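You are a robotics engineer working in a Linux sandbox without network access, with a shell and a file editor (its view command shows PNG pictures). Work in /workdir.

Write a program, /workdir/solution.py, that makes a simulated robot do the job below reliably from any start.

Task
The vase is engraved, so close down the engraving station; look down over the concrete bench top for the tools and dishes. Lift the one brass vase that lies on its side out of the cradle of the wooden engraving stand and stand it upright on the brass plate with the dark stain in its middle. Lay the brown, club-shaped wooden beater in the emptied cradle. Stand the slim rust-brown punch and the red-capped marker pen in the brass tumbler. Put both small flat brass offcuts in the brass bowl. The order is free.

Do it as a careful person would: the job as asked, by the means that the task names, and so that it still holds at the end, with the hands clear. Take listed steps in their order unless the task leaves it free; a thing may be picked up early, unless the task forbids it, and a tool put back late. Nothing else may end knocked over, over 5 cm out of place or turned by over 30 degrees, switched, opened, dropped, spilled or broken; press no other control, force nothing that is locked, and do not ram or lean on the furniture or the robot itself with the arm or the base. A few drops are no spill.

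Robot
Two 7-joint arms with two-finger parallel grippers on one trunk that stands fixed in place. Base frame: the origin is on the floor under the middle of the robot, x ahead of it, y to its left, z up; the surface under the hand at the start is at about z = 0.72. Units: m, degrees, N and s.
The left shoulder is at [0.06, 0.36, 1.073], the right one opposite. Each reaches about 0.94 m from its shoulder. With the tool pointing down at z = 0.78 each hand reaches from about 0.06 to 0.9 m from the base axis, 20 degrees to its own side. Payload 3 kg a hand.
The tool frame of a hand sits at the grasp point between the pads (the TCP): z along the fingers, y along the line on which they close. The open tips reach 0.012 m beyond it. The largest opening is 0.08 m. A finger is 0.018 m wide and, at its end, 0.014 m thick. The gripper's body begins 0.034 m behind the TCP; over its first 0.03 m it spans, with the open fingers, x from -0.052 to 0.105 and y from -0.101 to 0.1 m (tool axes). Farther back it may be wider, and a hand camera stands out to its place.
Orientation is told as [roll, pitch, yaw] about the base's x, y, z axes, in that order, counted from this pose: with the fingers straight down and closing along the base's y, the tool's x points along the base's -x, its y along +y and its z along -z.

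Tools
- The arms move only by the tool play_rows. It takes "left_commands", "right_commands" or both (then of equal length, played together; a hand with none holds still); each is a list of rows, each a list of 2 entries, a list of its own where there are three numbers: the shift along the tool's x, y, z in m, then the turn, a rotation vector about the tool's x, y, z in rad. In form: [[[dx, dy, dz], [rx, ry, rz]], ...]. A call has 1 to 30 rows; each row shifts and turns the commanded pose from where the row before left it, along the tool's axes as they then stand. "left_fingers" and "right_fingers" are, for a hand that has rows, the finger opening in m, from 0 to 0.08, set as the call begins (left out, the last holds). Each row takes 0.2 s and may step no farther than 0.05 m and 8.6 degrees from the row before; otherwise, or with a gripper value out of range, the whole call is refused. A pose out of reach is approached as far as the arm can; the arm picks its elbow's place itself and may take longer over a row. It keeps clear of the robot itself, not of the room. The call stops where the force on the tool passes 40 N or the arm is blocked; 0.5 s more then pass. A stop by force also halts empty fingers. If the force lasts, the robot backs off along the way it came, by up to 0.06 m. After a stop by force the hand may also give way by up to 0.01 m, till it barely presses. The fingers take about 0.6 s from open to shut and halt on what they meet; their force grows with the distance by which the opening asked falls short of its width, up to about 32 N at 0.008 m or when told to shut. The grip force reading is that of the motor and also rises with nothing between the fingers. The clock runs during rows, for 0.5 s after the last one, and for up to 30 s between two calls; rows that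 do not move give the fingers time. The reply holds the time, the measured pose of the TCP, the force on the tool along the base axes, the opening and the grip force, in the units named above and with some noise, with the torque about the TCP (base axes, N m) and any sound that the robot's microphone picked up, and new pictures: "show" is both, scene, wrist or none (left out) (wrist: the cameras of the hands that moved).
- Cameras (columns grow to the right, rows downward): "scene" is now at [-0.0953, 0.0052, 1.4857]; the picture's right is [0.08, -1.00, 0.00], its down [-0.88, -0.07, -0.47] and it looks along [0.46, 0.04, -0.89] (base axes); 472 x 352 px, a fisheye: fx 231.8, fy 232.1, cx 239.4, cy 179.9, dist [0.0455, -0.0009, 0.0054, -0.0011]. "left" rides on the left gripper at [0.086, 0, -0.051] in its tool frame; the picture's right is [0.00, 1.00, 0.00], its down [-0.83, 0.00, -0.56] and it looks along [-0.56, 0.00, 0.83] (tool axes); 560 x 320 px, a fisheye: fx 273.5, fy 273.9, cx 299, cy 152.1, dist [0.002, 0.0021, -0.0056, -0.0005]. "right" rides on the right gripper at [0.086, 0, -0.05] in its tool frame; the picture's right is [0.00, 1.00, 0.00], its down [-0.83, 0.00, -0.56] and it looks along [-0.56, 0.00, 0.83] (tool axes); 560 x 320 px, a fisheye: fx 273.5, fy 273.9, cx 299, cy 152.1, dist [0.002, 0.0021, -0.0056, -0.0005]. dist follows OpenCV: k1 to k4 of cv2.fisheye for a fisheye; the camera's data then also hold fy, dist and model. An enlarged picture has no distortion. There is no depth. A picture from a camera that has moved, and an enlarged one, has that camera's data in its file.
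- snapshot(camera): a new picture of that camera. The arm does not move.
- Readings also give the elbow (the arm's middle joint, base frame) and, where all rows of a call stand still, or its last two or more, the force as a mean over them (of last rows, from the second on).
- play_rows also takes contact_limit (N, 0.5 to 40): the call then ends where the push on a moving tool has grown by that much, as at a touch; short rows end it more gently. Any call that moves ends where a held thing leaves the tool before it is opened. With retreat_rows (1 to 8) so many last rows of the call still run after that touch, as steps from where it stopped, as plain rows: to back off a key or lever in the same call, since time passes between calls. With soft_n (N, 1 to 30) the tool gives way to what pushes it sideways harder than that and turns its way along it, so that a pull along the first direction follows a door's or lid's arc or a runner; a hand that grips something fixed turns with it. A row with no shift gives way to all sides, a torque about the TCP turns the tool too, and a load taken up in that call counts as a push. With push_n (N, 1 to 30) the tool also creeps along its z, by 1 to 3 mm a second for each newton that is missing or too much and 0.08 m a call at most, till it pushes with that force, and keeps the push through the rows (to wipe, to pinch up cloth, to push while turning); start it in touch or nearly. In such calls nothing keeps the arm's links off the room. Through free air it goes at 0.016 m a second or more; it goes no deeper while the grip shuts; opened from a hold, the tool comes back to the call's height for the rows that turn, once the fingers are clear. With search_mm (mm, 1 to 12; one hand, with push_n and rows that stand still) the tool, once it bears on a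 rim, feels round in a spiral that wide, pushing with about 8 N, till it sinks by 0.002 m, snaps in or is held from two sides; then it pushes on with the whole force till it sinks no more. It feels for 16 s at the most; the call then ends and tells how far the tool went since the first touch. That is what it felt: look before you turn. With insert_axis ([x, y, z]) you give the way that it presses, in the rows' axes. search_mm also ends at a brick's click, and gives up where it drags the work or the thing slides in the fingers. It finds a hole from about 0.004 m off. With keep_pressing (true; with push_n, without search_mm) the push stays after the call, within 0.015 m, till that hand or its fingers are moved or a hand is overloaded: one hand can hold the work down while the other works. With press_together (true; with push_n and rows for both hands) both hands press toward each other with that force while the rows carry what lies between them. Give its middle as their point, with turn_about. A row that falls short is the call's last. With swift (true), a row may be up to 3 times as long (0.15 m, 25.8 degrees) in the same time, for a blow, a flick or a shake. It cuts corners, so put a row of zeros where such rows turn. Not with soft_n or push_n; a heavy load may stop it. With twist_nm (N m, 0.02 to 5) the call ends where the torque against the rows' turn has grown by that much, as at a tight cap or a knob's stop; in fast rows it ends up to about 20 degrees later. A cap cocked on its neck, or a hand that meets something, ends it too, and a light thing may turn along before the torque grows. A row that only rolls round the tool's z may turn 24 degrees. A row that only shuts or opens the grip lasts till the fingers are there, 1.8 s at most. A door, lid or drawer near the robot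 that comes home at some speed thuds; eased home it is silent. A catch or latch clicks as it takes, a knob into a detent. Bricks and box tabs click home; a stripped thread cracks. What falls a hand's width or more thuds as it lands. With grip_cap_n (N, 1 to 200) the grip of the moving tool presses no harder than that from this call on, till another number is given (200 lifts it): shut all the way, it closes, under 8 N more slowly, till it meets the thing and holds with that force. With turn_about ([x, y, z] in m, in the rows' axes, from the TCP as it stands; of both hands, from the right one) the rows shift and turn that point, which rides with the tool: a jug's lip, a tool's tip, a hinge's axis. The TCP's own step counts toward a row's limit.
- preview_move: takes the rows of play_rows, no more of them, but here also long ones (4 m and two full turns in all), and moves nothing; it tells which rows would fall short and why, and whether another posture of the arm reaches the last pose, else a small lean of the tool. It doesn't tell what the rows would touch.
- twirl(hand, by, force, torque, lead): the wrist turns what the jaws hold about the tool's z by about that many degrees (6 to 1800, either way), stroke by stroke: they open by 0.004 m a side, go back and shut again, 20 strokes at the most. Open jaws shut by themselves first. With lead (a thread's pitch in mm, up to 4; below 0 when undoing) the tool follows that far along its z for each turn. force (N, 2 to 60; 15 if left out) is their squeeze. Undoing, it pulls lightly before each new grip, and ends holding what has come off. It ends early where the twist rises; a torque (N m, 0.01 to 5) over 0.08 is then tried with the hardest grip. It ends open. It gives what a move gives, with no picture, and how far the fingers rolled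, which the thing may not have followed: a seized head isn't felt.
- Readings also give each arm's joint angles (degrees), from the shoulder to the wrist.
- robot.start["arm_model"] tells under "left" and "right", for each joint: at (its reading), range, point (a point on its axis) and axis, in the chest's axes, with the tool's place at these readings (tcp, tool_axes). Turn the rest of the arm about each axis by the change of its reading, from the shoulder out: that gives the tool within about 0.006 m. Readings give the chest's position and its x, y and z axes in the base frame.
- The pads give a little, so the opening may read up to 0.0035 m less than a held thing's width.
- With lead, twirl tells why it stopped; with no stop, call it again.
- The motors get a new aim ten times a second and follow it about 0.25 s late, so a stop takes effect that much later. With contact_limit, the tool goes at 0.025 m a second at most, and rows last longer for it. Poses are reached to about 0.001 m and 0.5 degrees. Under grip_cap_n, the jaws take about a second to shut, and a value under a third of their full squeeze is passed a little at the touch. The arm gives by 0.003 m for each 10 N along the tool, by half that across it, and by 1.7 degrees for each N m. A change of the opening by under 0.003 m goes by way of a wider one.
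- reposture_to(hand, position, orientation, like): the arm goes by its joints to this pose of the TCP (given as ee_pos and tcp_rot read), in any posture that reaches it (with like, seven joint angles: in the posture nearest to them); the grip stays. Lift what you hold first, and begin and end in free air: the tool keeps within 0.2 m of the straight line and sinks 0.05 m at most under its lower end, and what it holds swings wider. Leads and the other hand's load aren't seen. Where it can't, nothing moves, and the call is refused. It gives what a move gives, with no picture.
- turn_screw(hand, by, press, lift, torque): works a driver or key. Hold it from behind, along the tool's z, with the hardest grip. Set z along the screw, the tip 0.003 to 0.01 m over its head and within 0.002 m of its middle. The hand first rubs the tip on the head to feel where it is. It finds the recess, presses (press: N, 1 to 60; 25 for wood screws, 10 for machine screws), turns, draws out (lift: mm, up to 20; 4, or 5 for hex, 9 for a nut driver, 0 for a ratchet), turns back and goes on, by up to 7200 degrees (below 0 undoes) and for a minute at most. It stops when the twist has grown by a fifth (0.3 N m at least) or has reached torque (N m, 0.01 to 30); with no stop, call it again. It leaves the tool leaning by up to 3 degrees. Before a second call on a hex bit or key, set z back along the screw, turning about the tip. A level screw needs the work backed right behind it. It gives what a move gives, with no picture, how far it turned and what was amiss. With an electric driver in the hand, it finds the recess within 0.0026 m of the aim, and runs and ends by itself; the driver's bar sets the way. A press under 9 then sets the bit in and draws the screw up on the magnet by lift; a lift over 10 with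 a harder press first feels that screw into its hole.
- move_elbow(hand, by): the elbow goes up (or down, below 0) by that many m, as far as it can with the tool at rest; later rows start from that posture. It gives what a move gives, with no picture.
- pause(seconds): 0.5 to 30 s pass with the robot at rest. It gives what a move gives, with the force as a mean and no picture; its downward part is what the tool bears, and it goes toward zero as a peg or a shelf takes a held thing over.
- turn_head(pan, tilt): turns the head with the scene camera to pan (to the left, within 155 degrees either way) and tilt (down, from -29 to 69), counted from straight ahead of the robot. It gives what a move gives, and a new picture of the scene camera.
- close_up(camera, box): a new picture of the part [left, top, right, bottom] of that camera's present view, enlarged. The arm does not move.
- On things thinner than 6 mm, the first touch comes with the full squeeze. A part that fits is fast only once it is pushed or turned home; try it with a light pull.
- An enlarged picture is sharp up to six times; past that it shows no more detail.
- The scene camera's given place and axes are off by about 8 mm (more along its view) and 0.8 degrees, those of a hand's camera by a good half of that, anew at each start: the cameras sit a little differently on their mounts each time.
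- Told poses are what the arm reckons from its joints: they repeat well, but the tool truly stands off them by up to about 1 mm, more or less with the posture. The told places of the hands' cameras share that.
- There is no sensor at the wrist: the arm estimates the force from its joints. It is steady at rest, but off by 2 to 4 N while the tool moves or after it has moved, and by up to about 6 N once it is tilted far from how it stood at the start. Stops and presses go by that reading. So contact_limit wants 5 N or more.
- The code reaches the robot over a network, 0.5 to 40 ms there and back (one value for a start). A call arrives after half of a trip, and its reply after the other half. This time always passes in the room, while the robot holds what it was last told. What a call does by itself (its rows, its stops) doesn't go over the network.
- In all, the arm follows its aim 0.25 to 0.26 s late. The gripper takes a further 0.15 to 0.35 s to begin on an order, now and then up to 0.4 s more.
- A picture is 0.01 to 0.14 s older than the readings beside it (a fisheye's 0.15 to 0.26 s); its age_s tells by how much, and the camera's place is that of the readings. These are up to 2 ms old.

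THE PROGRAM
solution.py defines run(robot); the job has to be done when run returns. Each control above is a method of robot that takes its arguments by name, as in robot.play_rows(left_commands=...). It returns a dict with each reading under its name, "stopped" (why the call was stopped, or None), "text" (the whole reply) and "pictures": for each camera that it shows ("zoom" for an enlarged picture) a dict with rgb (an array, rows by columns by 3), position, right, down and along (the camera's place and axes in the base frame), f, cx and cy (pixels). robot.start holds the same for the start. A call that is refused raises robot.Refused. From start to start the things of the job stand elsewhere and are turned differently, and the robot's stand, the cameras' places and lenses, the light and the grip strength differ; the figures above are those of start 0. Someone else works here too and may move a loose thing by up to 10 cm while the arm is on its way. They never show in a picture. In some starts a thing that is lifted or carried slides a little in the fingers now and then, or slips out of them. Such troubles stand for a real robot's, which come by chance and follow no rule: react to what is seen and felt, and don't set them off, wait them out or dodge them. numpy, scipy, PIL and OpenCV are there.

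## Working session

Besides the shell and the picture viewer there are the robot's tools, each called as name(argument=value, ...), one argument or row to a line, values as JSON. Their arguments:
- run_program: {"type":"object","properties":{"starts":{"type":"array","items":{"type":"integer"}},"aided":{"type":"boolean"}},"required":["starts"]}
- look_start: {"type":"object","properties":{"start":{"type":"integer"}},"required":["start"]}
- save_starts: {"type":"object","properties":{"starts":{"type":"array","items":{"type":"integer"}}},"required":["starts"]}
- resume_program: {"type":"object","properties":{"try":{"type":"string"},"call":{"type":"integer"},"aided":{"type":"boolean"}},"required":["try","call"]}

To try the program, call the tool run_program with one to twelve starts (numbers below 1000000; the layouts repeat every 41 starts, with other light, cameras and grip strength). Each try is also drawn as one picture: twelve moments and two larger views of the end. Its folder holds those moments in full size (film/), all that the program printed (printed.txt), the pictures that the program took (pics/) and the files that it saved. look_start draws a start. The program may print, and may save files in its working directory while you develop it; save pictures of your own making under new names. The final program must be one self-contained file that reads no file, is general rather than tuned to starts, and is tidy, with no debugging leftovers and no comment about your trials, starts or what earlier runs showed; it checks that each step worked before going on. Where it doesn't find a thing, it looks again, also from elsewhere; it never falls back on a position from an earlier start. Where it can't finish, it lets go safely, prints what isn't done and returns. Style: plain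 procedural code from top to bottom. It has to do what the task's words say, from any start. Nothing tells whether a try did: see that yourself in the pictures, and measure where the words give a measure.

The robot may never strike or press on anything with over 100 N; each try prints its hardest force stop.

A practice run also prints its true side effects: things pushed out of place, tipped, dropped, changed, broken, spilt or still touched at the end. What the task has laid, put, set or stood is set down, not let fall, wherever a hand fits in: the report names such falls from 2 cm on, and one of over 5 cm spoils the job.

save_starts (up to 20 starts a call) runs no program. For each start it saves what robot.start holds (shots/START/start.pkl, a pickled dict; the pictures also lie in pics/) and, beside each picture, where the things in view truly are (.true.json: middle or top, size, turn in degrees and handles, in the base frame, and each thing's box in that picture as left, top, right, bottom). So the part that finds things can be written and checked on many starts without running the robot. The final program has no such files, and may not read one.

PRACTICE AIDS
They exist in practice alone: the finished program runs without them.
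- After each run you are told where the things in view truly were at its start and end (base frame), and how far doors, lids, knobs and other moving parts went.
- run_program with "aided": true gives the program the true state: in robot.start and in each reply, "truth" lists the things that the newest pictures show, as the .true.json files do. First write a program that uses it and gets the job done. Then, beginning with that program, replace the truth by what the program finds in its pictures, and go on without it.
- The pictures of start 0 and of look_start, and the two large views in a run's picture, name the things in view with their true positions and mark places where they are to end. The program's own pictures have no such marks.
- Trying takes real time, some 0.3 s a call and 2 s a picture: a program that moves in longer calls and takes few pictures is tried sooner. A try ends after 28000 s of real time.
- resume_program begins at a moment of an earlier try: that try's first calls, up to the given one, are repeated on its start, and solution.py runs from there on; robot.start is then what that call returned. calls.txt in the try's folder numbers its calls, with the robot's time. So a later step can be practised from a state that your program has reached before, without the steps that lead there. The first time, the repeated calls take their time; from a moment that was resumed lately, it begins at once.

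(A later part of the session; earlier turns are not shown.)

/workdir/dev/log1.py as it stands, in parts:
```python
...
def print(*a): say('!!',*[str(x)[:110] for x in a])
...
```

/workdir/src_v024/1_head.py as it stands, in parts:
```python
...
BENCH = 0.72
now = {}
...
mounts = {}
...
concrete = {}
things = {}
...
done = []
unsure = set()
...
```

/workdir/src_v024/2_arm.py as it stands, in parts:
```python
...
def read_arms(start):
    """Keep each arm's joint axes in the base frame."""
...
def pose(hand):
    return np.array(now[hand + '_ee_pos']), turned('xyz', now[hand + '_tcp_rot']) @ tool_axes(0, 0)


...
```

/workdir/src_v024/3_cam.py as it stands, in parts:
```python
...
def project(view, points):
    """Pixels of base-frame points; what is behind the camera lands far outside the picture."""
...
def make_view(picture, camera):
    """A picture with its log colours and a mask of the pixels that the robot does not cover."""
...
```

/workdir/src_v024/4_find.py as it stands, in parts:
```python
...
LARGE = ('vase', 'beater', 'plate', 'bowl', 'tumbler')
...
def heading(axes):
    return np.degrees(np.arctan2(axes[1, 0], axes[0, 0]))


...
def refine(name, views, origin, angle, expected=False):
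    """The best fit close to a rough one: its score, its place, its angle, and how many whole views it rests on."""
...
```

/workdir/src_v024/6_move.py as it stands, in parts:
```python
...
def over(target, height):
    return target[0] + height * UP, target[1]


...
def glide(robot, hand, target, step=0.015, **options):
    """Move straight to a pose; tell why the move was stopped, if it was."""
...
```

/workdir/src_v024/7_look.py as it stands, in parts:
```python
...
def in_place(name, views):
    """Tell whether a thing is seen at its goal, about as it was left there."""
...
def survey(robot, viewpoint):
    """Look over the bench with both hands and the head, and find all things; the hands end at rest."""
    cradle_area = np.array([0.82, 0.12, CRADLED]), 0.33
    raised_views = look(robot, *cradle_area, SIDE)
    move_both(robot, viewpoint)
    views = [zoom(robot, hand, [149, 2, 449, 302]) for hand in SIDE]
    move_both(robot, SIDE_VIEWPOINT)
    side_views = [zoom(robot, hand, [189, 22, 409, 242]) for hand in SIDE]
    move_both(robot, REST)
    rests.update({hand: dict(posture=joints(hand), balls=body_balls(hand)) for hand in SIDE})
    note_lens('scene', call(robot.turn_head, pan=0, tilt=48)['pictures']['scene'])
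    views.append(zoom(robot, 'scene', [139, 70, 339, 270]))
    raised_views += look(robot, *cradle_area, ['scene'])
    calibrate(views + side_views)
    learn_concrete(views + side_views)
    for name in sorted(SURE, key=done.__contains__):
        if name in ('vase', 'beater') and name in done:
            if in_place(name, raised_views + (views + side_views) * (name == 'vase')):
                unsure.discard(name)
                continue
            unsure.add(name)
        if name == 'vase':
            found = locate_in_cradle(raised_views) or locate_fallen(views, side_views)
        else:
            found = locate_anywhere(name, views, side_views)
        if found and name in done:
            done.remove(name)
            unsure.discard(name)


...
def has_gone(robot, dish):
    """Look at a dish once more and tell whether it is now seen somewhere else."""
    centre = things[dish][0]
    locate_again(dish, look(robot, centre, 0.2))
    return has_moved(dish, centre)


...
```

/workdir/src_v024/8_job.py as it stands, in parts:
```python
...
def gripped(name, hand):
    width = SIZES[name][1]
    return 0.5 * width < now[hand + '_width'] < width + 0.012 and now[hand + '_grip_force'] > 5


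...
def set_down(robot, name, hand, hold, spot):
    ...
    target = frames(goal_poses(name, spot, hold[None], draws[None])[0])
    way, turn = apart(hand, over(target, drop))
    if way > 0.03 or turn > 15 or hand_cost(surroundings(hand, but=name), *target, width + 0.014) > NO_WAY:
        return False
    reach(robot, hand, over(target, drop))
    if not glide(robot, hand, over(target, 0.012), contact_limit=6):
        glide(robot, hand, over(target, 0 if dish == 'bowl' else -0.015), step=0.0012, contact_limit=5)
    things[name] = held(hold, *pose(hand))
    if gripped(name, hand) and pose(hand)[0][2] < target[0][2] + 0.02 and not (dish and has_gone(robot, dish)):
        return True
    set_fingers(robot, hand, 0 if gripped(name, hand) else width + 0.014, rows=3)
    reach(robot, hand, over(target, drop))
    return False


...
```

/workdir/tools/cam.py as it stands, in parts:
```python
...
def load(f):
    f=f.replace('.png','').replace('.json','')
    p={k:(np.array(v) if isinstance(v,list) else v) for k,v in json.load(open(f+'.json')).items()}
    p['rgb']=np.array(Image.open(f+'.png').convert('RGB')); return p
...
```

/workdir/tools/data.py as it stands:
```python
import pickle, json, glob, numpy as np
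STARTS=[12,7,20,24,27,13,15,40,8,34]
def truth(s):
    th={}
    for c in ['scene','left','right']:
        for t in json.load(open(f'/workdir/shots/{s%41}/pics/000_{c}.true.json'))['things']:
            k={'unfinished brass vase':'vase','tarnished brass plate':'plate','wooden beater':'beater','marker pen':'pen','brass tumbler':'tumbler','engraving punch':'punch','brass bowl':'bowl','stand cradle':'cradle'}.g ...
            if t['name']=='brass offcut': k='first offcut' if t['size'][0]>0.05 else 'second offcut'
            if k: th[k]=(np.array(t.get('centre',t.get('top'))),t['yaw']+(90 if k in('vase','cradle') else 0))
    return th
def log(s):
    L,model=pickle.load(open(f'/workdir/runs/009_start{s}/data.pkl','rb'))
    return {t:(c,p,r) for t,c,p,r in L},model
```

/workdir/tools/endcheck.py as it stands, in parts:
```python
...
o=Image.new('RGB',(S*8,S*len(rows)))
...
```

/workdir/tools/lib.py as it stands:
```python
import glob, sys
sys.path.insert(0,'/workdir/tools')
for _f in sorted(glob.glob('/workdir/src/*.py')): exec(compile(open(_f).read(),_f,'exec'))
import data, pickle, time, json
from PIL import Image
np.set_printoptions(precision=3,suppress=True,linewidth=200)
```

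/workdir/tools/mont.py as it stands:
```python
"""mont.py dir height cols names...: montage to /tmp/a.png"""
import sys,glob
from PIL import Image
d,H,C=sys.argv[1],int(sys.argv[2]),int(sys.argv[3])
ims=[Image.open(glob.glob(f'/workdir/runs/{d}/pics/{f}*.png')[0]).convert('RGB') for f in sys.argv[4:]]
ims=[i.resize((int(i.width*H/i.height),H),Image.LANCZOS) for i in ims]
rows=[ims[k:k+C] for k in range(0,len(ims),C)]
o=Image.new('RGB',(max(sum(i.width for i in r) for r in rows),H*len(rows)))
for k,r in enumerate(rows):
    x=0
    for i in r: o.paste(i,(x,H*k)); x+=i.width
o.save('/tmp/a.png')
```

```bash
cd /workdir && python tools/mont.py 024_start230 260 3 133 134 135 139 140 141
```

```text
(no output)
```

View /tmp/a.png

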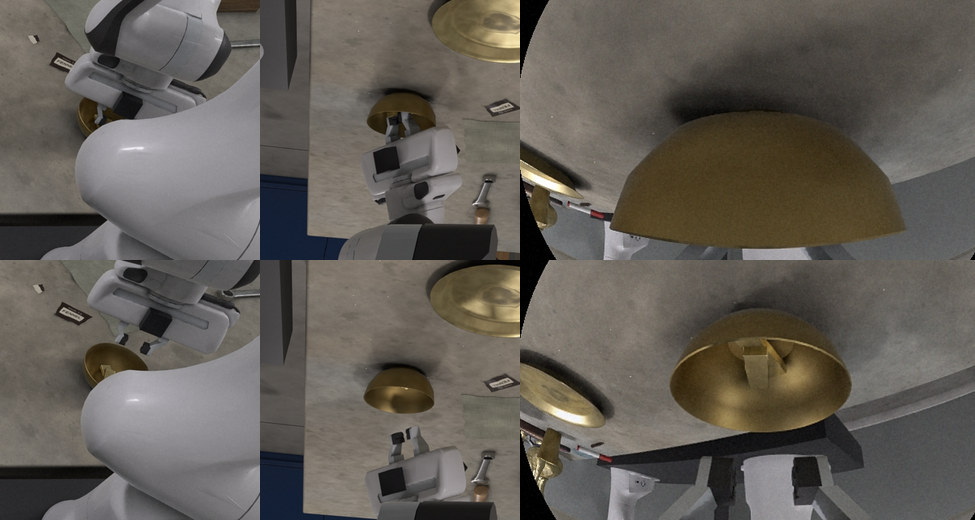

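```bash
cd /workdir && python - <<'EOF'
p='src/7_look.py'; s=open(p).read()
old="""        if name in ('vase', 'beater') and name in done:
            if in_place(name, raised_views + (views + side_views) * (name == 'vase')):
                unsure.discard(name)
                continue
            unsure.add(name)
"""
new="""        if name in done and (name in LARGE or name in unsure):
            unsure.add(name)
            if in_place(name, raised_views * (name in LARGE) + (views + side_views) * (name != 'beater')):
                unsure.discard(name)
                if name in LARGE:
                    continue
"""
assert old in s; open(p,'w').write(s.replace(old,new))
p='src/8_job.py'; s=open(p).read()
old="""    if gripped(name, hand) and pose(hand)[0][2] < target[0][2] + 0.02 and not (dish and has_gone(robot, dish)):
        return True
"""
new="""    if gripped(name, hand) and pose(hand)[0][2] < target[0][2] + 0.02 and not (dish and has_gone(robot, dish)):
        if (name, dish) == ('punch', 'tumbler'):
            glide(robot, hand, over(pose(hand), 0.003))   # so that the fingertips open clear of the rim
        return True
"""
assert old in s; open(p,'w').write(s.replace(old,new))
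EOF
diff -r src src_v024; cat tools/replay.py | head -40
cat > /tmp/t.py <<'EOF'
exec(open('/workdir/tools/lib.py').read())
import sys
for f in sorted(glob.glob('/workdir/runs/025_*/log.pkl'))+sorted(glob.glob('/workdir/runs/023_*/log.pkl')):
    st,L=pickle.load(open(f,'rb')); now.clear(); now.update(st); read_arms(st)
    i0=max(i for i,e in enumerate(L) if e[0]=='mark' and e[1][0]=='survey'); m=L[-1]
    mounts.clear(); mounts.update(m[4]); concrete.update(m[5]); views=[]
    for i,e in enumerate(L):
        if e[0]!='call': continue
        now.update(e[2])
        if i>i0 and e[1].get('box') in ([149,2,449,302],[189,22,409,242],[139,70,339,270]): views.append(make_view(e[2]['pictures']['zoom'],e[1]['camera']))
    out=[]
    for n in ('first offcut','second offcut','punch','pen'):
        things.clear(); things.update(m[2]); done[:]=m[3]
        out.append(bool(in_place(n,views)))
    print(f.split('/')[-2],len(views),out,flush=True); del L
EOF
python /tmp/t.py
```

```text
diff -r src/7_look.py src_v024/7_look.py
165,167c165,166
<         if name in done and (name in LARGE or name in unsure):
<             unsure.add(name)
<             if in_place(name, raised_views * (name in LARGE) + (views + side_views) * (name != 'beater')):
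---
>         if name in ('vase', 'beater') and name in done:
>             if in_place(name, raised_views + (views + side_views) * (name == 'vase')):
169,170c168,169
<                 if name in LARGE:
<                     continue
---
>                 continue
>             unsure.add(name)
diff -r src/8_job.py src_v024/8_job.py
90,91d89
<         if (name, dish) == ('punch', 'tumbler'):
<             glide(robot, hand, over(pose(hand), 0.003))   # so that the fingertips open clear of the rim
"""looks(run) yields (args, views, truth) for each marked look with things/done/mounts set as in the run"""
exec(open('/workdir/tools/sets.py').read())
def looks(run, want=lambda a,t:True):
    st,L=pickle.load(open(f'/workdir/runs/{run}/log.pkl','rb'))
    mounts.clear(); textures.clear(); ties.clear(); things.clear(); done.clear(); concrete.clear()
    read_arms(st); now.update(st); acc={}
    for e in L:
        if e[0]!='mark': acc.update({k:v for k,v in e[2].items() if k!='pictures'}); e[2].update(acc)
    marks=[e for e in L if e[0]=='mark' and e[1][0]!='end']
    for (a,T,D,P,TR),m in zip(events(L),marks):
        if not P: continue
        t=P[-1][2]['t']
        things.clear(); things.update(T); done[:]=D
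        if len(m)>4 and a[0]!='survey':
            if not want(a,t): continue
            mounts.update(m[4]); concrete.update(m[5]); yield a,t,[view_of(e) for e in P],TR; continue
        if a[0]=='survey':
            V=[view_of(e) for e in P if 'camera' in e[1]]
            Z=[v for v,e in zip(V,[e for e in P if 'camera' in e[1]]) if e[1].get('box') in([149,2,449,302],[189,22,409,242],[139,70,339,270])]
            Z=[Z[i] for i in (0,1,4,2,3)]
            calibrate(Z); learn_concrete(Z)
            if want(a,t): yield a,t,Z,TR
            continue
        V=[view_of(e) for e in P]
        if a[0] in('around','goal') and len(ties)<70: calibrate([v for v in V if v['camera']==a[2]])
        if want(a,t): yield a,t,V,TR
025_start228 5 [True, True, True, True]
025_start230 5 [True, True, True, True]
025_start235 5 [True, True, True, True]
025_start236 5 [True, True, True, True]
025_start237 5 [True, True, True, True]
025_start238 5 [True, True, True, True]
025_start239 5 [True, True, True, True]
025_start240 5 [True, True, True, True]
025_start241 5 [True, True, True, True]
025_start242 5 [True, True, True, True]
023_start216 5 [True, True, True, True]
023_start217 5 [True, True, True, True]
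023_start218 5 [True, True, True, True]
023_start219 5 [True, True, True, True]
023_start220 5 [True, True, True, True]
023_start221 5 [True, True, True, True]
023_start222 5 [True, True, True, True]
023_start223 5 [True, True, True, True]
023_start224 5 [True, True, True, True]
023_start225 5 [True, True, True, True]
```

```bash
cd /workdir && cat > /tmp/t.py <<'EOF'
exec(open('/workdir/tools/lib.py').read())
import sys
for f in sorted(glob.glob('/workdir/runs/025_*/log.pkl'))+sorted(glob.glob('/workdir/runs/023_*/log.pkl')):
    st,L=pickle.load(open(f,'rb')); now.clear(); now.update(st); read_arms(st)
    i1=min(i for i,e in enumerate(L) if e[0]=='mark' and e[1][0]=='end'); m=L[-1]; m1=L[i1]
    iS=max(i for i,e in enumerate(L) if e[0]=='mark' and e[1][0]=='survey')
    mounts.clear(); mounts.update(m[4]); concrete.update(m[5]); views=[]; ev=[]
    for i,e in enumerate(L):
        if e[0]!='call': continue
        now.update(e[2])
        if (i<i1 or i>iS) and e[1].get('box') in ([149,2,449,302],[189,22,409,242],[139,70,339,270]): (views if i<i1 else ev).append(make_view(e[2]['pictures']['zoom'],e[1]['camera']))
    out=[]
    for n in ('first offcut','second offcut'):
        things.clear(); things.update(m[2]); done[:]=m[3]
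        out.append('%.2f/%.2f'%tuple(refine(n,v,things[n][0],heading(things[n][1]))[0] for v in (views,ev)))
    for n in ('punch','pen'):
        things.clear(); things.update(m[2]); done[:]=m[3]
        out.append(bool(in_place(n,views)))
    print(f.split('/')[-2],len(views),out,flush=True); del L
EOF
python /tmp/t.py
```

```text
025_start228 5 ['0.06/0.23', '0.05/0.25', False, False]
025_start230 5 ['0.07/0.20', '0.08/0.20', False, False]
025_start235 5 ['0.06/0.24', '0.05/0.25', False, False]
025_start236 5 ['0.06/0.21', '0.07/0.21', False, False]
025_start237 5 ['0.04/0.25', '0.04/0.24', False, False]
025_start238 5 ['0.07/0.15', '0.04/0.20', False, False]
025_start239 5 ['0.06/0.20', '0.05/0.22', False, False]
025_start240 5 ['0.07/0.24', '0.05/0.29', False, False]
025_start241 5 ['0.05/0.25', '0.05/0.23', False, False]
025_start242 5 ['0.03/0.24', '0.06/0.28', False, False]
023_start216 5 ['0.04/0.23', '0.04/0.23', False, False]
023_start217 5 ['0.06/0.20', '0.05/0.23', False, False]
023_start218 5 ['0.17/0.31', '0.12/0.33', False, False]
023_start219 5 ['0.06/0.22', '0.05/0.23', False, False]
023_start220 5 ['0.06/0.20', '0.05/0.24', False, False]
023_start221 5 ['0.08/0.24', '0.07/0.23', False, False]
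023_start222 5 ['0.05/0.22', '0.05/0.18', False, False]
023_start223 5 ['0.05/0.27', '0.04/0.28', False, False]
023_start224 5 ['0.08/0.24', '0.04/0.25', False, False]
023_start225 5 ['0.06/0.24', '0.05/0.21', False, False]
```

```bash
cd /workdir && cat src/*.py > solution.py && python -m py_compile solution.py && awk 'length>120' solution.py | wc -l && md5sum solution.py
```

```text
0
af6997a8b6f6eb5260a35d95640b069d  solution.py
```

run_program(
  starts=[243,244,245,246,247,248,249,250,251,252],
)

```text
start 243: the program ran to its end; ended at 437 s after 245 calls; force stops 0; side effects: none; picture: runs/026_start243/film.png
truly, at the start (base frame, m): unfinished brass vase middle [0.777, 0.11, 1.067], turned -77.0 degrees; tarnished brass plate middle [0.47, -0.12, 0.73], turned -90.0 degrees; wooden beater middle [0.458, 0.291, 0.736], turned -179.0 degrees; stand cradle top [0.777, 0.11, 1.03], turned -77.0 degrees; marker pen middle [0.231, 0.186, 0.729], turned -105.0 degrees; brass tumbler middle [0.357, 0.192, 0.768], turned 117.0 degrees; engraving stand middle [0.782, 0.107, 0.889], turned -90.0 degrees; engraving punch middle [0.291, 0.057, 0.724], turned -91.0 degrees; brass offcut middle [0.242, -0.065, 0.724], turned 47.0 degrees; brass bowl middle [0.255, -0.271, 0.745], turned -140.0 degrees; brass offcut middle [0.295, -0.42, 0.724], turned 104.0 degrees; rail nut middle [0.734, 0.03, 1.019], turned to 0.0 degrees (shut 0.0, open 1440.0)
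truly, at the end (base frame, m): unfinished brass vase middle [0.469, -0.118, 0.875], turned -107.0 degrees; tarnished brass plate middle [0.47, -0.12, 0.73], turned -90.0 degrees; wooden beater middle [0.76, 0.105, 1.064], turned -167.0 degrees; stand cradle top [0.777, 0.11, 1.03], turned -77.0 degrees; marker pen middle [0.364, 0.172, 0.792], turned -82.0 degrees; brass tumbler middle [0.357, 0.192, 0.768], turned 117.0 degrees; engraving stand middle [0.782, 0.107, 0.889], turned -90.0 degrees; brass offcut middle [0.254, -0.274, 0.739], turned 89.0 degrees; brass bowl middle [0.255, -0.271, 0.745], turned -140.0 degrees; finished brass vase middle [0.437, 0.631, 0.878], turned -65.0 degrees
truly, parts that move: rail nut turns from 0 (shut) to 1440 (open) degrees: 0 at the start, 0 to 0 on the way, 0 at the end; washer slides from 0 (shut) to 6 (open) mm: -0 at the start, -0 to -0 on the way, -0 at the end; rail nut turns from 0 (shut) to 1440 (open) degrees: 0 at the start, 0 to 0 on the way, 0 at the end; rail nut turns from 0 (shut) to 1440 (open) degrees: 0 at the start, 0 to 0 on the way, 0 at the end

start 244: the program ran to its end; ended at 482 s after 283 calls; force stops 0; side effects: none; picture: runs/026_start244/film.png
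truly, at the start (base frame, m): unfinished brass vase middle [0.777, 0.21, 1.067], turned -77.0 degrees; tarnished brass plate middle [0.508, -0.057, 0.73], turned -3.0 degrees; wooden beater middle [0.515, 0.415, 0.736], turned -163.0 degrees; stand cradle top [0.777, 0.21, 1.03], turned -77.0 degrees; marker pen middle [0.344, 0.241, 0.729], turned 84.0 degrees; brass tumbler middle [0.259, 0.28, 0.768], turned -23.0 degrees; engraving stand middle [0.782, 0.207, 0.889], turned -90.0 degrees; engraving punch middle [0.291, 0.157, 0.724], turned -91.0 degrees; brass offcut middle [0.317, -0.107, 0.724], turned 68.0 degrees; brass bowl middle [0.257, -0.244, 0.745], turned -116.0 degrees; brass offcut middle [0.384, -0.387, 0.724], turned 49.0 degrees; rail nut middle [0.734, 0.13, 1.019], turned to 0.0 degrees (shut 0.0, open 1440.0)
truly, at the end (base frame, m): unfinished brass vase middle [0.504, -0.06, 0.875], turned 75.0 degrees; tarnished brass plate middle [0.508, -0.057, 0.73], turned -3.0 degrees; wooden beater middle [0.783, 0.211, 1.059], turned -167.0 degrees; stand cradle top [0.777, 0.21, 1.03], turned -77.0 degrees; marker pen middle [0.273, 0.264, 0.792], turned 126.0 degrees; brass tumbler middle [0.259, 0.28, 0.768], turned -23.0 degrees; engraving stand middle [0.782, 0.207, 0.889], turned -90.0 degrees; engraving punch middle [0.243, 0.291, 0.78], turned -38.0 degrees; brass offcut middle [0.256, -0.243, 0.74], turned 25.0 degrees; brass bowl middle [0.257, -0.244, 0.745], turned -116.0 degrees; brass offcut middle [0.259, -0.244, 0.732], turned 21.0 degrees; finished brass vase middle [0.437, 0.731, 0.878], turned -65.0 degrees
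truly, parts that move: rail nut turns from 0 (shut) to 1440 (open) degrees: 0 at the start, 0 to 0 on the way, 0 at the end; washer slides from 0 (shut) to 6 (open) mm: -0 at the start, -0 to -0 on the way, -0 at the end; rail nut turns from 0 (shut) to 1440 (open) degrees: 0 at the start, 0 to 0 on the way, 0 at the end; rail nut turns from 0 (shut) to 1440 (open) degrees: 0 at the start, 0 to 0 on the way, 0 at the end

start 245: the program ran to its end; ended at 931 s after 454 calls; force stops 0; side effects: none; picture: runs/026_start245/film.png
truly, at the start (base frame, m): unfinished brass vase middle [0.777, 0.411, 1.067], turned -77.0 degrees; tarnished brass plate middle [0.474, 0.099, 0.73], turned 9.0 degrees; wooden beater middle [0.352, 0.551, 0.736], turned 175.0 degrees; stand cradle top [0.777, 0.41, 1.03], turned -77.0 degrees; marker pen middle [0.395, 0.32, 0.729], turned 156.0 degrees; brass tumbler middle [0.422, 0.443, 0.768], turned -43.0 degrees; engraving stand middle [0.782, 0.407, 0.889], turned -90.0 degrees; engraving punch middle [0.291, 0.358, 0.724], turned -91.0 degrees; brass offcut middle [0.221, 0.136, 0.724], turned -161.0 degrees; brass bowl middle [0.243, -0.114, 0.745], turned -169.0 degrees; brass offcut middle [0.345, -0.131, 0.724], turned 86.0 degrees
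truly, at the end (base frame, m): unfinished brass vase middle [0.474, 0.099, 0.875], turned -54.0 degrees; tarnished brass plate middle [0.474, 0.099, 0.73], turned 9.0 degrees; wooden beater middle [0.783, 0.411, 1.059], turned -167.0 degrees; stand cradle top [0.777, 0.41, 1.03], turned -77.0 degrees; marker pen middle [0.417, 0.465, 0.792], turned -73.0 degrees; brass tumbler middle [0.422, 0.443, 0.768], turned -43.0 degrees; engraving stand middle [0.782, 0.407, 0.889], turned -90.0 degrees; brass offcut middle [0.242, -0.115, 0.739], turned 107.0 degrees; brass bowl middle [0.242, -0.112, 0.745], turned -170.0 degrees; brass offcut middle [0.244, -0.113, 0.731], turned 148.0 degrees
truly, parts that move: rail nut turns from 0 (shut) to 1440 (open) degrees: 0 at the start, 0 to 0 on the way, 0 at the end; rail nut turns from 0 (shut) to 1440 (open) degrees: 0 at the start, 0 to 0 on the way, 0 at the end; washer slides from 0 (shut) to 6 (open) mm: -0 at the start, -0 to -0 on the way, -0 at the end; rail nut turns from 0 (shut) to 1440 (open) degrees: 0 at the start, 0 to 0 on the way, 0 at the end
the punch is not where it was
the punch is not where it was
the punch is not where it was
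the punch is not where it was
the punch is not where it was
the punch is not where it was
Not done: the punch has not been put in its place, the tumbler.

start 246: the program ran to its end; ended at 567 s after 297 calls; force stops 0; side effects: none; picture: runs/026_start246/film.png
truly, at the start (base frame, m): unfinished brass vase middle [0.827, 0.16, 1.067], turned -77.0 degrees; tarnished brass plate middle [0.475, -0.037, 0.73], turned 80.0 degrees; wooden beater middle [0.48, 0.34, 0.736], turned 0.0 degrees; stand cradle top [0.827, 0.16, 1.03], turned -77.0 degrees; marker pen middle [0.329, 0.256, 0.729], turned 152.0 degrees; brass tumbler middle [0.456, 0.202, 0.768], turned 91.0 degrees; engraving stand middle [0.832, 0.157, 0.889], turned -90.0 degrees; engraving punch middle [0.341, 0.107, 0.724], turned -91.0 degrees; brass offcut middle [0.329, -0.059, 0.724], turned 61.0 degrees; brass bowl middle [0.302, -0.323, 0.745], turned -10.0 degrees; brass offcut middle [0.477, -0.228, 0.724], turned 175.0 degrees; rail nut middle [0.784, 0.08, 1.019], turned to 0.0 degrees (shut 0.0, open 1440.0)
truly, at the end (base frame, m): unfinished brass vase middle [0.472, -0.038, 0.875], turned 20.0 degrees; tarnished brass plate middle [0.475, -0.037, 0.73], turned 80.0 degrees; wooden beater middle [0.83, 0.16, 1.059], turned 13.0 degrees; stand cradle top [0.827, 0.16, 1.03], turned -77.0 degrees; marker pen middle [0.459, 0.188, 0.791], turned -92.0 degrees; brass tumbler middle [0.456, 0.202, 0.768], turned 91.0 degrees; engraving stand middle [0.832, 0.157, 0.889], turned -90.0 degrees; brass offcut middle [0.303, -0.325, 0.74], turned 9.0 degrees; brass bowl middle [0.302, -0.323, 0.745], turned -10.0 degrees; brass offcut middle [0.301,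 -0.322, 0.732], turned 178.0 degrees; finished brass vase middle [0.487, 0.681, 0.878], turned -65.0 degrees
truly, parts that move: rail nut turns from 0 (shut) to 1440 (open) degrees: 0 at the start, 0 to 0 on the way, 0 at the end; washer slides from 0 (shut) to 6 (open) mm: -0 at the start, -0 to -0 on the way, -0 at the end; rail nut turns from 0 (shut) to 1440 (open) degrees: 0 at the start, 0 to 0 on the way, 0 at the end; rail nut turns from 0 (shut) to 1440 (open) degrees: 0 at the start, 0 to 0 on the way, 0 at the end
the pen is not in the fingers

start 247: the program ran to its end; ended at 485 s after 273 calls; force stops 0; side effects: none; picture: runs/026_start247/film.png
truly, at the start (base frame, m): unfinished brass vase middle [0.827, 0.261, 1.067], turned -77.0 degrees; tarnished brass plate middle [0.566, -0.034, 0.73], turned -15.0 degrees; wooden beater middle [0.538, 0.457, 0.736], turned 161.0 degrees; stand cradle top [0.827, 0.26, 1.03], turned -77.0 degrees; marker pen middle [0.281, 0.222, 0.729], turned -76.0 degrees; brass tumbler middle [0.45, 0.314, 0.768], turned 121.0 degrees; engraving stand middle [0.832, 0.257, 0.889], turned -90.0 degrees; engraving punch middle [0.341, 0.208, 0.724], turned -91.0 degrees; brass offcut middle [0.346, -0.034, 0.724], turned 170.0 degrees; brass bowl middle [0.301, -0.172, 0.745], turned 68.0 degrees; brass offcut middle [0.449, -0.331, 0.724], turned -79.0 degrees; rail nut middle [0.784, 0.18, 1.019], turned to 0.0 degrees (shut 0.0, open 1440.0)
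truly, at the end (base frame, m): unfinished brass vase middle [0.562, -0.04, 0.875], turned 63.0 degrees; tarnished brass plate middle [0.566, -0.034, 0.73], turned -15.0 degrees; wooden beater middle [0.831, 0.26, 1.06], turned -167.0 degrees; stand cradle top [0.827, 0.26, 1.03], turned -77.0 degrees; marker pen middle [0.446, 0.335, 0.792], turned 92.0 degrees; brass tumbler middle [0.45, 0.314, 0.768], turned 121.0 degrees; engraving stand middle [0.832, 0.257, 0.889], turned -90.0 degrees; brass bowl middle [0.301, -0.172, 0.745], turned 68.0 degrees; brass offcut middle [0.299, -0.174, 0.736], turned -20.0 degrees
truly, parts that move: rail nut turns from 0 (shut) to 1440 (open) degrees: 0 at the start, 0 to 0 on the way, 0 at the end; washer slides from 0 (shut) to 6 (open) mm: -0 at the start, -0 to -0 on the way, -0 at the end; rail nut turns from 0 (shut) to 1440 (open) degrees: 0 at the start, 0 to 0 on the way, 0 at the end; rail nut turns from 0 (shut) to 1440 (open) degrees: 0 at the start, 0 to 0 on the way, 0 at the end; rail nut turns from 0 (shut) to 1440 (open) degrees: 0 at the start, 0 to 0 on the way, 0 at the end

start 248: the program ran to its end; ended at 564 s after 311 calls; force stops 0; side effects: none; picture: runs/026_start248/film.png
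truly, at the start (base frame, m): unfinished brass vase middle [0.777, 0.11, 1.067], turned -77.0 degrees; tarnished brass plate middle [0.546, -0.15, 0.73], turned -95.0 degrees; wooden beater middle [0.43, 0.29, 0.736], turned 0.0 degrees; stand cradle top [0.777, 0.11, 1.03], turned -77.0 degrees; marker pen middle [0.268, 0.191, 0.729], turned -48.0 degrees; brass tumbler middle [0.463, 0.062, 0.768], turned -146.0 degrees; engraving stand middle [0.782, 0.107, 0.889], turned -90.0 degrees; engraving punch middle [0.291, 0.057, 0.724], turned -91.0 degrees; brass offcut middle [0.306, -0.181, 0.724], turned -69.0 degrees; brass bowl middle [0.305, -0.346, 0.745], turned -157.0 degrees; brass offcut middle [0.361, -0.481, 0.724], turned 81.0 degrees; rail nut middle [0.734, 0.03, 1.019], turned to 0.0 degrees (shut 0.0, open 1440.0)
truly, at the end (base frame, m): unfinished brass vase middle [0.546, -0.148, 0.875], turned -121.0 degrees; tarnished brass plate middle [0.546, -0.15, 0.73], turned -95.0 degrees; wooden beater middle [0.763, 0.106, 1.063], turned 13.0 degrees; stand cradle top [0.777, 0.11, 1.03], turned -77.0 degrees; marker pen middle [0.451, 0.07, 0.791], turned -38.0 degrees; brass tumbler middle [0.463, 0.062, 0.768], turned -146.0 degrees; engraving stand middle [0.782, 0.107, 0.889], turned -90.0 degrees; engraving punch middle [0.48, 0.054, 0.78], turned 156.0 degrees; brass offcut middle [0.303, -0.356, 0.738], turned 24.0 degrees; brass bowl middle [0.305, -0.346, 0.745], turned -157.0 degrees; brass offcut middle [0.307, -0.344, 0.732], turned -155.0 degrees; finished brass vase middle [0.437, 0.631, 0.878], turned -65.0 degrees
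truly, parts that move: rail nut turns from 0 (shut) to 1440 (open) degrees: 0 at the start, 0 to 0 on the way, 0 at the end; washer slides from 0 (shut) to 6 (open) mm: -0 at the start, -0 to -0 on the way, -0 at the end; rail nut turns from 0 (shut) to 1440 (open) degrees: 0 at the start, 0 to 0 on the way, 0 at the end; rail nut turns from 0 (shut) to 1440 (open) degrees: 0 at the start, 0 to 0 on the way, 0 at the end
the pen is not in the fingers

start 249: the program ran to its end; ended at 478 s after 265 calls; force stops 0; side effects: none; picture: runs/026_start249/film.png
truly, at the start (base frame, m): unfinished brass vase middle [0.777, 0.11, 1.067], turned -77.0 degrees; tarnished brass plate middle [0.5, -0.161, 0.73], turned 175.0 degrees; wooden beater middle [0.43, 0.29, 0.736], turned 0.0 degrees; stand cradle top [0.777, 0.11, 1.03], turned -77.0 degrees; marker pen middle [0.2, 0.155, 0.729], turned -89.0 degrees; brass tumbler middle [0.376, 0.097, 0.768], turned -166.0 degrees; engraving stand middle [0.782, 0.107, 0.889], turned -90.0 degrees; engraving punch middle [0.291, 0.057, 0.724], turned -91.0 degrees; brass offcut middle [0.398, -0.334, 0.724], turned 93.0 degrees; brass bowl middle [0.241, -0.256, 0.745], turned 11.0 degrees; brass offcut middle [0.37, -0.442, 0.724], turned 78.0 degrees; rail nut middle [0.734, 0.03, 1.019], turned to 0.0 degrees (shut 0.0, open 1440.0)
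truly, at the end (base frame, m): unfinished brass vase middle [0.499, -0.158, 0.875], turned -114.0 degrees; tarnished brass plate middle [0.5, -0.161, 0.73], turned 175.0 degrees; wooden beater middle [0.769, 0.108, 1.062], turned 13.0 degrees; stand cradle top [0.777, 0.11, 1.03], turned -77.0 degrees; marker pen middle [0.384, 0.077, 0.792], turned -76.0 degrees; brass tumbler middle [0.376, 0.097, 0.768], turned -166.0 degrees; engraving stand middle [0.782, 0.107, 0.889], turned -90.0 degrees; engraving punch middle [0.37, 0.114, 0.78], turned -56.0 degrees; brass offcut middle [0.241, -0.254, 0.74], turned 87.0 degrees; brass bowl middle [0.241, -0.256, 0.745], turned 11.0 degrees; finished brass vase middle [0.437, 0.631, 0.878], turned -65.0 degrees
truly, parts that move: rail nut turns from 0 (shut) to 1440 (open) degrees: 0 at the start, 0 to 0 on the way, 0 at the end; rail nut turns from 0 (shut) to 1440 (open) degrees: 0 at the start, 0 to 0 on the way, 0 at the end; washer slides from 0 (shut) to 6 (open) mm: -0 at the start, -0 to -0 on the way, -0 at the end; rail nut turns from 0 (shut) to 1440 (open) degrees: 0 at the start, 0 to 0 on the way, 0 at the end

start 250: the program ran to its end; ended at 494 s after 269 calls; force stops 0; side effects: none; picture: runs/026_start250/film.png
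truly, at the start (base frame, m): unfinished brass vase middle [0.777, 0.211, 1.067], turned -77.0 degrees; tarnished brass plate middle [0.47, -0.02, 0.73], turned -90.0 degrees; wooden beater middle [0.459, 0.43, 0.736], turned -6.0 degrees; stand cradle top [0.777, 0.21, 1.03], turned -77.0 degrees; marker pen middle [0.215, 0.136, 0.729], turned -96.0 degrees; brass tumbler middle [0.335, 0.289, 0.768], turned 3.0 degrees; engraving stand middle [0.782, 0.207, 0.889], turned -90.0 degrees; engraving punch middle [0.291, 0.158, 0.724], turned -91.0 degrees; brass offcut middle [0.284, 0.034, 0.724], turned 123.0 degrees; brass bowl middle [0.258, -0.247, 0.745], turned -134.0 degrees; brass offcut middle [0.345, -0.402, 0.724], turned -150.0 degrees; rail nut middle [0.734, 0.13, 1.019], turned to 0.0 degrees (shut 0.0, open 1440.0)
truly, at the end (base frame, m): unfinished brass vase middle [0.467, -0.022, 0.875], turned 50.0 degrees; tarnished brass plate middle [0.47, -0.02, 0.73], turned -90.0 degrees; wooden beater middle [0.779, 0.21, 1.06], turned -167.0 degrees; stand cradle top [0.777, 0.21, 1.03], turned -77.0 degrees; marker pen middle [0.336, 0.266, 0.792], turned 94.0 degrees; brass tumbler middle [0.335, 0.289, 0.768], turned 3.0 degrees; engraving stand middle [0.782, 0.207, 0.889], turned -90.0 degrees; brass offcut middle [0.256, -0.246, 0.74], turned 122.0 degrees; brass bowl middle [0.257, -0.246, 0.745], turned -134.0 degrees; finished brass vase middle [0.437, 0.731, 0.878], turned -65.0 degrees
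truly, parts that move: rail nut turns from 0 (shut) to 1440 (open) degrees: 0 at the start, 0 to 0 on the way, 0 at the end; washer slides from 0 (shut) to 6 (open) mm: -0 at the start, -0 to -0 on the way, -0 at the end; rail nut turns from 0 (shut) to 1440 (open) degrees: 0 at the start, 0 to 0 on the way, 0 at the end; rail nut turns from 0 (shut) to 1440 (open) degrees: 0 at the start, 0 to 0 on the way, 0 at the end

start 251: the program ran to its end; ended at 429 s after 243 calls; force stops 0; side effects: none; picture: runs/026_start251/film.png
truly, at the start (base frame, m): unfinished brass vase middle [0.777, 0.11, 1.067], turned -77.0 degrees; tarnished brass plate middle [0.47, -0.12, 0.73], turned -90.0 degrees; wooden beater middle [0.444, 0.317, 0.736], turned -162.0 degrees; stand cradle top [0.777, 0.11, 1.03], turned -77.0 degrees; marker pen middle [0.238, 0.246, 0.729], turned -89.0 degrees; brass tumbler middle [0.411, 0.07, 0.768], turned 162.0 degrees; engraving stand middle [0.782, 0.107, 0.889], turned -90.0 degrees; engraving punch middle [0.291, 0.057, 0.724], turned -91.0 degrees; brass offcut middle [0.216, -0.062, 0.724], turned -55.0 degrees; brass bowl middle [0.322, -0.41, 0.745], turned -72.0 degrees; brass offcut middle [0.394, -0.276, 0.724], turned -30.0 degrees; rail nut middle [0.734, 0.03, 1.019], turned to 0.0 degrees (shut 0.0, open 1440.0)
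truly, at the end (base frame, m): unfinished brass vase middle [0.47, -0.121, 0.875], turned -118.0 degrees; tarnished brass plate middle [0.47, -0.12, 0.73], turned -90.0 degrees; wooden beater middle [0.772, 0.108, 1.062], turned -167.0 degrees; stand cradle top [0.777, 0.11, 1.03], turned -77.0 degrees; marker pen middle [0.412, 0.08, 0.791], turned -11.0 degrees; brass tumbler middle [0.411, 0.07, 0.768], turned 162.0 degrees; engraving stand middle [0.782, 0.107, 0.889], turned -90.0 degrees; brass offcut middle [0.321, -0.409, 0.738], turned 88.0 degrees; brass bowl middle [0.322, -0.41, 0.745], turned -72.0 degrees; brass offcut middle [0.322, -0.412, 0.731], turned -87.0 degrees; finished brass vase middle [0.437, 0.631, 0.878], turned -65.0 degrees
truly, parts that move: rail nut turns from 0 (shut) to 1440 (open) degrees: 0 at the start, 0 to 0 on the way, 0 at the end; washer slides from 0 (shut) to 6 (open) mm: -0 at the start, -0 to -0 on the way, -0 at the end; rail nut turns from 0 (shut) to 1440 (open) degrees: 0 at the start, 0 to 0 on the way, 0 at the end; rail nut turns from 0 (shut) to 1440 (open) degrees: 0 at the start, 0 to 0 on the way, 0 at the end

start 252: the program ran to its end; ended at 503 s after 287 calls; force stops 0; side effects: none; picture: runs/026_start252/film.png
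truly, at the start (base frame, m): unfinished brass vase middle [0.777, 0.211, 1.067], turned -77.0 degrees; tarnished brass plate middle [0.521, -0.041, 0.73], turned -2.0 degrees; wooden beater middle [0.43, 0.39, 0.736], turned 0.0 degrees; stand cradle top [0.777, 0.21, 1.03], turned -77.0 degrees; marker pen middle [0.351, 0.303, 0.729], turned -10.0 degrees; brass tumbler middle [0.407, 0.194, 0.768], turned -167.0 degrees; engraving stand middle [0.782, 0.207, 0.889], turned -90.0 degrees; engraving punch middle [0.291, 0.158, 0.724], turned -91.0 degrees; brass offcut middle [0.233, -0.091, 0.724], turned -102.0 degrees; brass bowl middle [0.324, -0.303, 0.745], turned 173.0 degrees; brass offcut middle [0.359, -0.124, 0.724], turned -116.0 degrees; rail nut middle [0.734, 0.13, 1.019], turned to 0.0 degrees (shut 0.0, open 1440.0)
truly, at the end (base frame, m): unfinished brass vase middle [0.519, -0.048, 0.875], turned -175.0 degrees; tarnished brass plate middle [0.521, -0.041, 0.73], turned -2.0 degrees; wooden beater middle [0.783, 0.21, 1.059], turned -167.0 degrees; stand cradle top [0.777, 0.21, 1.03], turned -77.0 degrees; marker pen middle [0.409, 0.181, 0.791], turned 6.0 degrees; brass tumbler middle [0.407, 0.194, 0.768], turned -167.0 degrees; engraving stand middle [0.782, 0.207, 0.889], turned -90.0 degrees; brass offcut middle [0.32, -0.305, 0.74], turned -129.0 degrees; brass bowl middle [0.324, -0.303, 0.745], turned 173.0 degrees; brass offcut middle [0.325, -0.303, 0.732], turned -107.0 degrees; finished brass vase middle [0.437, 0.731, 0.878], turned -65.0 degrees
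truly, parts that move: rail nut turns from 0 (shut) to 1440 (open) degrees: 0 at the start, 0 to 0 on the way, 0 at the end; washer slides from 0 (shut) to 6 (open) mm: -0 at the start, -0 to -0 on the way, -0 at the end; rail nut turns from 0 (shut) to 1440 (open) degrees: 0 at the start, 0 to 0 on the way, 0 at the end; rail nut turns from 0 (shut) to 1440 (open) degrees: 0 at the start, 0 to 0 on the way, 0 at the end; rail nut turns from 0 (shut) to 1440 (open) degrees: 0 at the start, 0 to 0 on the way, 0 at the end
```

```bash
cd /workdir; ls runs/026_start245/pics/*.png | xargs -n1 basename | sed 's/.png//; s/_zoom/z/; s/_left/l/; s/_right/r/; s/_scene/s/' | tr '\n' ' '
```

```text
000l 000r 000s 002z 003r 005z 006z 009z 010z 012s 013z 015z 023z 024l 025z 040z 041l 042z 049z 050l 051z 056z 057l 058z 070z 071z 072r 086z 087z 088r 094z 095z 096r 100z 101z 102r 110z 111z 112r 125z 126z 127r 143z 144l 145z 159z 160l 161z 167z 168l 169z 174z 175l 176z 184z 185l 186z 200z 201l 202z 208z 209l 210z 214z 215l 216z 224z 225l 226z 240z 241l 242z 247z 248l 249z 253z 254l 255z 263z 264l 265z 288z 289l 290z 297z 298l 299z 304z 305z 307z 308z 310z 311z 313s 314z 316z 323z 324z 325r 330z 331z 333z 334z 336z 337z 339s 340z 342z 349z 350z 351r 356z 357z 359z 360z 362z 363z 365s 366z 368z 374z 375z 376r 380z 381z 383z 384z 386z 387z 389s 390z 392z 397z 398z 399r 404z 405z 407z 408z 410z 411z 413s 414z 416z 422z 423z 424r 430z 431z 433z 434z 436z 437z 439s 440z 442z 448z 449z 450r 456z 457z 459z 460z 462z 463z 465s 466z 468z 470z 471z 473z 474z 476z 477z 479s 480z 482z 484z 485z 487z 488z 490z 491z 493s 494z 496z 
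```

View /workdir/runs/026_start245/film.png

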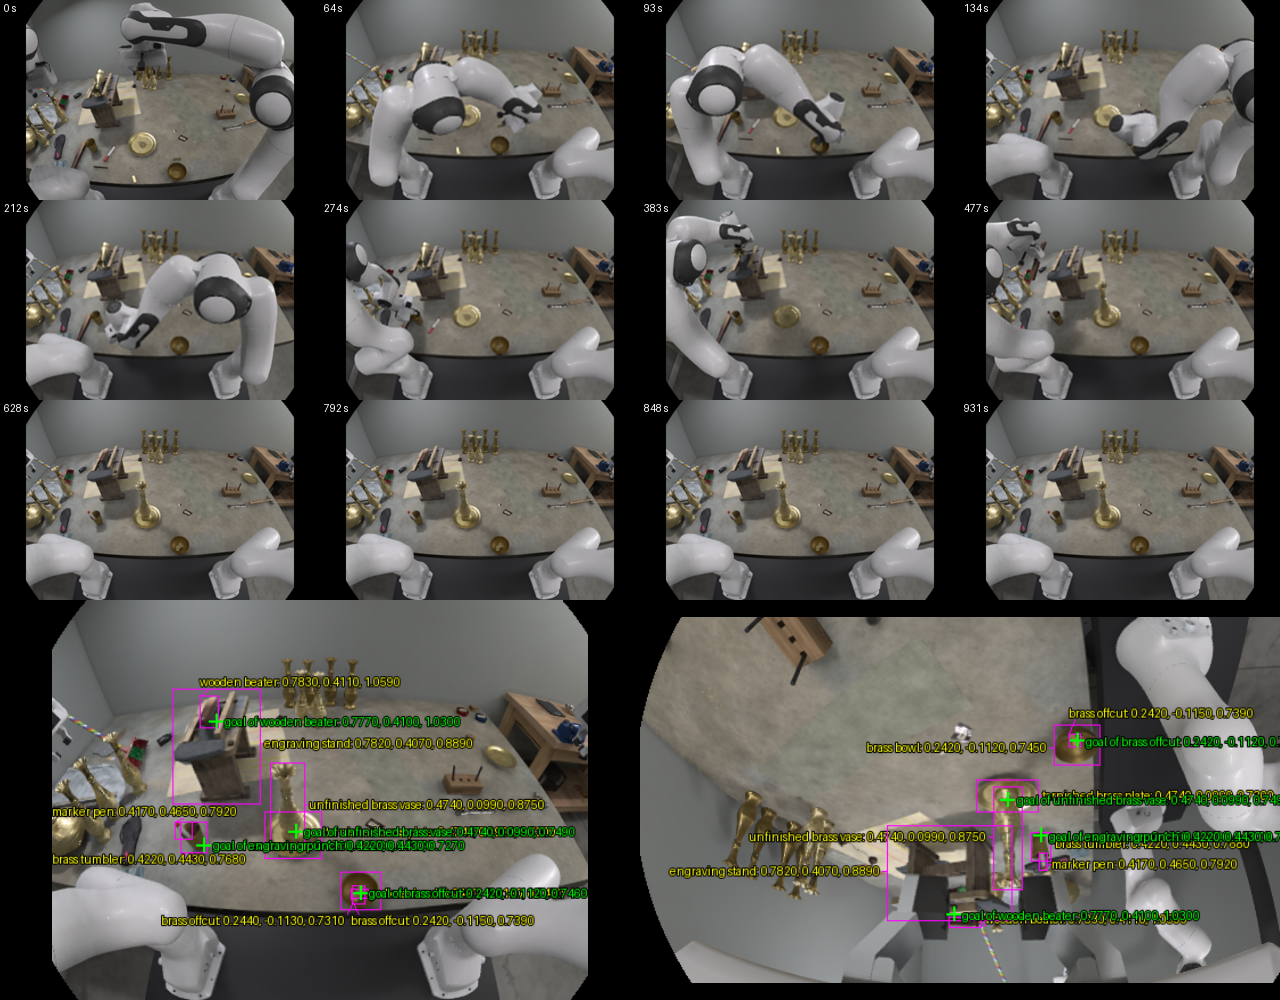

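```bash
cd /workdir && python tools/endcheck.py 026 245:.422,.443,.242,-.112 && cp /tmp/a.png /tmp/b.png && python tools/mont.py 026_start245 330 3 307 308 314 323 324 325 && python -c "
from PIL import Image
a=Image.open('/tmp/a.png'); b=Image.open('/tmp/b.png'); o=Image.new('RGB',(max(a.width,b.width),a.height+b.height)); o.paste(a,(0,0)); o.paste(b,(0,a.height)); o.save('/tmp/a.png')"; for n in 323_zoom 325_right 351_right 376_right 399_right 424_right 450_right; do python -c "
import json;j=json.load(open('runs/026_start245/pics/$n.json'));print(j['position'],j['along'])"; done
```

```text
[-0.0782, -0.0001, 1.5051] [0.6693, -0.0011, -0.743]
[0.7711, -0.6129, 0.9303] [0.0735, -0.053, -0.9959]
[0.6646, -0.5334, 0.8585] [0.6268, -0.4699, -0.6216]
[0.6519, -0.5568, 0.8544] [0.7579, -0.2827, -0.5881]
[0.6505, -0.5568, 0.8565] [0.7467, -0.2746, -0.6058]
[0.6496, -0.556, 0.8543] [0.7588, -0.2821, -0.5871]
[0.6492, -0.5599, 0.857] [0.7554, -0.2485, -0.6063]
```

View /tmp/a.png

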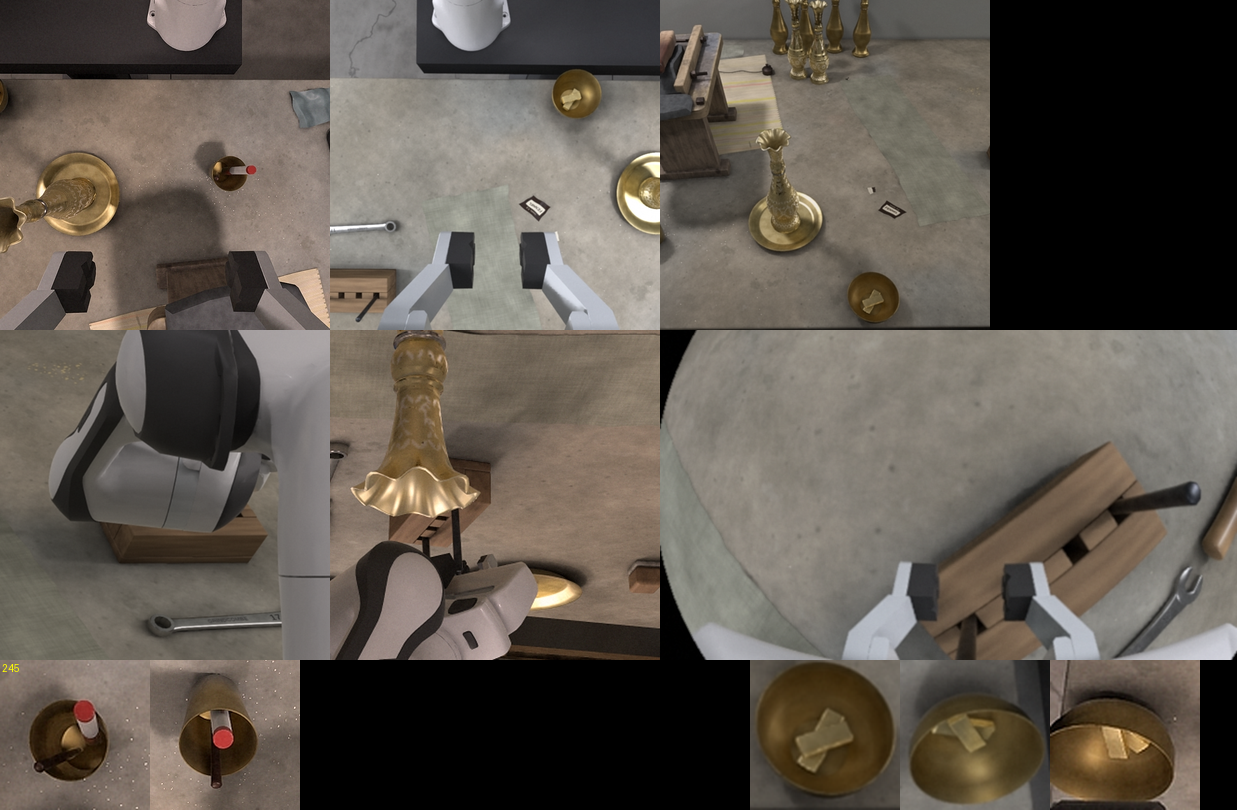

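```bash
cd /workdir; cat > /tmp/o.py <<'EOF'
exec(open('/workdir/tools/lib.py').read())
def load(run,n):
    j=json.load(open(f'/workdir/runs/{run}/pics/{n}.json')); v={k:np.array(x) if isinstance(x,list) else x for k,x in j.items()}
    v['rgb']=np.array(Image.open(f'/workdir/runs/{run}/pics/{n}.png').convert('RGB')); v['camera']='x'; return v
out=[]
for run,n,c in (('026_start245','012_scene',(0.777,0.41)),('026_start245','006_zoom',(0.777,0.41))):
    v=load(run,n); step=0.002
    xs=np.arange(0.25,-0.68,-step); ys=np.arange(0.7,-1.3,-step)
    P=np.stack(np.broadcast_arrays(xs[:,None]+c[0],ys[None]+c[1],BENCH),-1)
    im=cv2.remap(v['rgb'],project(v,P).astype(np.float32),None,cv2.INTER_LINEAR)
    for x in np.arange(-0.6,0.21,0.2):
        r=int((0.25-x)/step); im[r,::4]=255; cv2.putText(im,'%.1f'%x,(2,r),0,0.4,(255,255,0))
    for y in np.arange(-1.2,0.61,0.2):
        k=int((0.7-y)/step); im[::4,k]=255; cv2.putText(im,'%.1f'%y,(k,12),0,0.4,(255,255,0))
    cv2.rectangle(im,(int((0.7-0.42)/step),int((0.25-0.05)/step)),(int((0.7+0.76)/step),int((0.25+0.63)/step)),(0,255,0))
    out.append(im)
Image.fromarray(np.vstack(out)).save('/tmp/a.png')
EOF
python /tmp/o.py
```

```text
(no output)
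```

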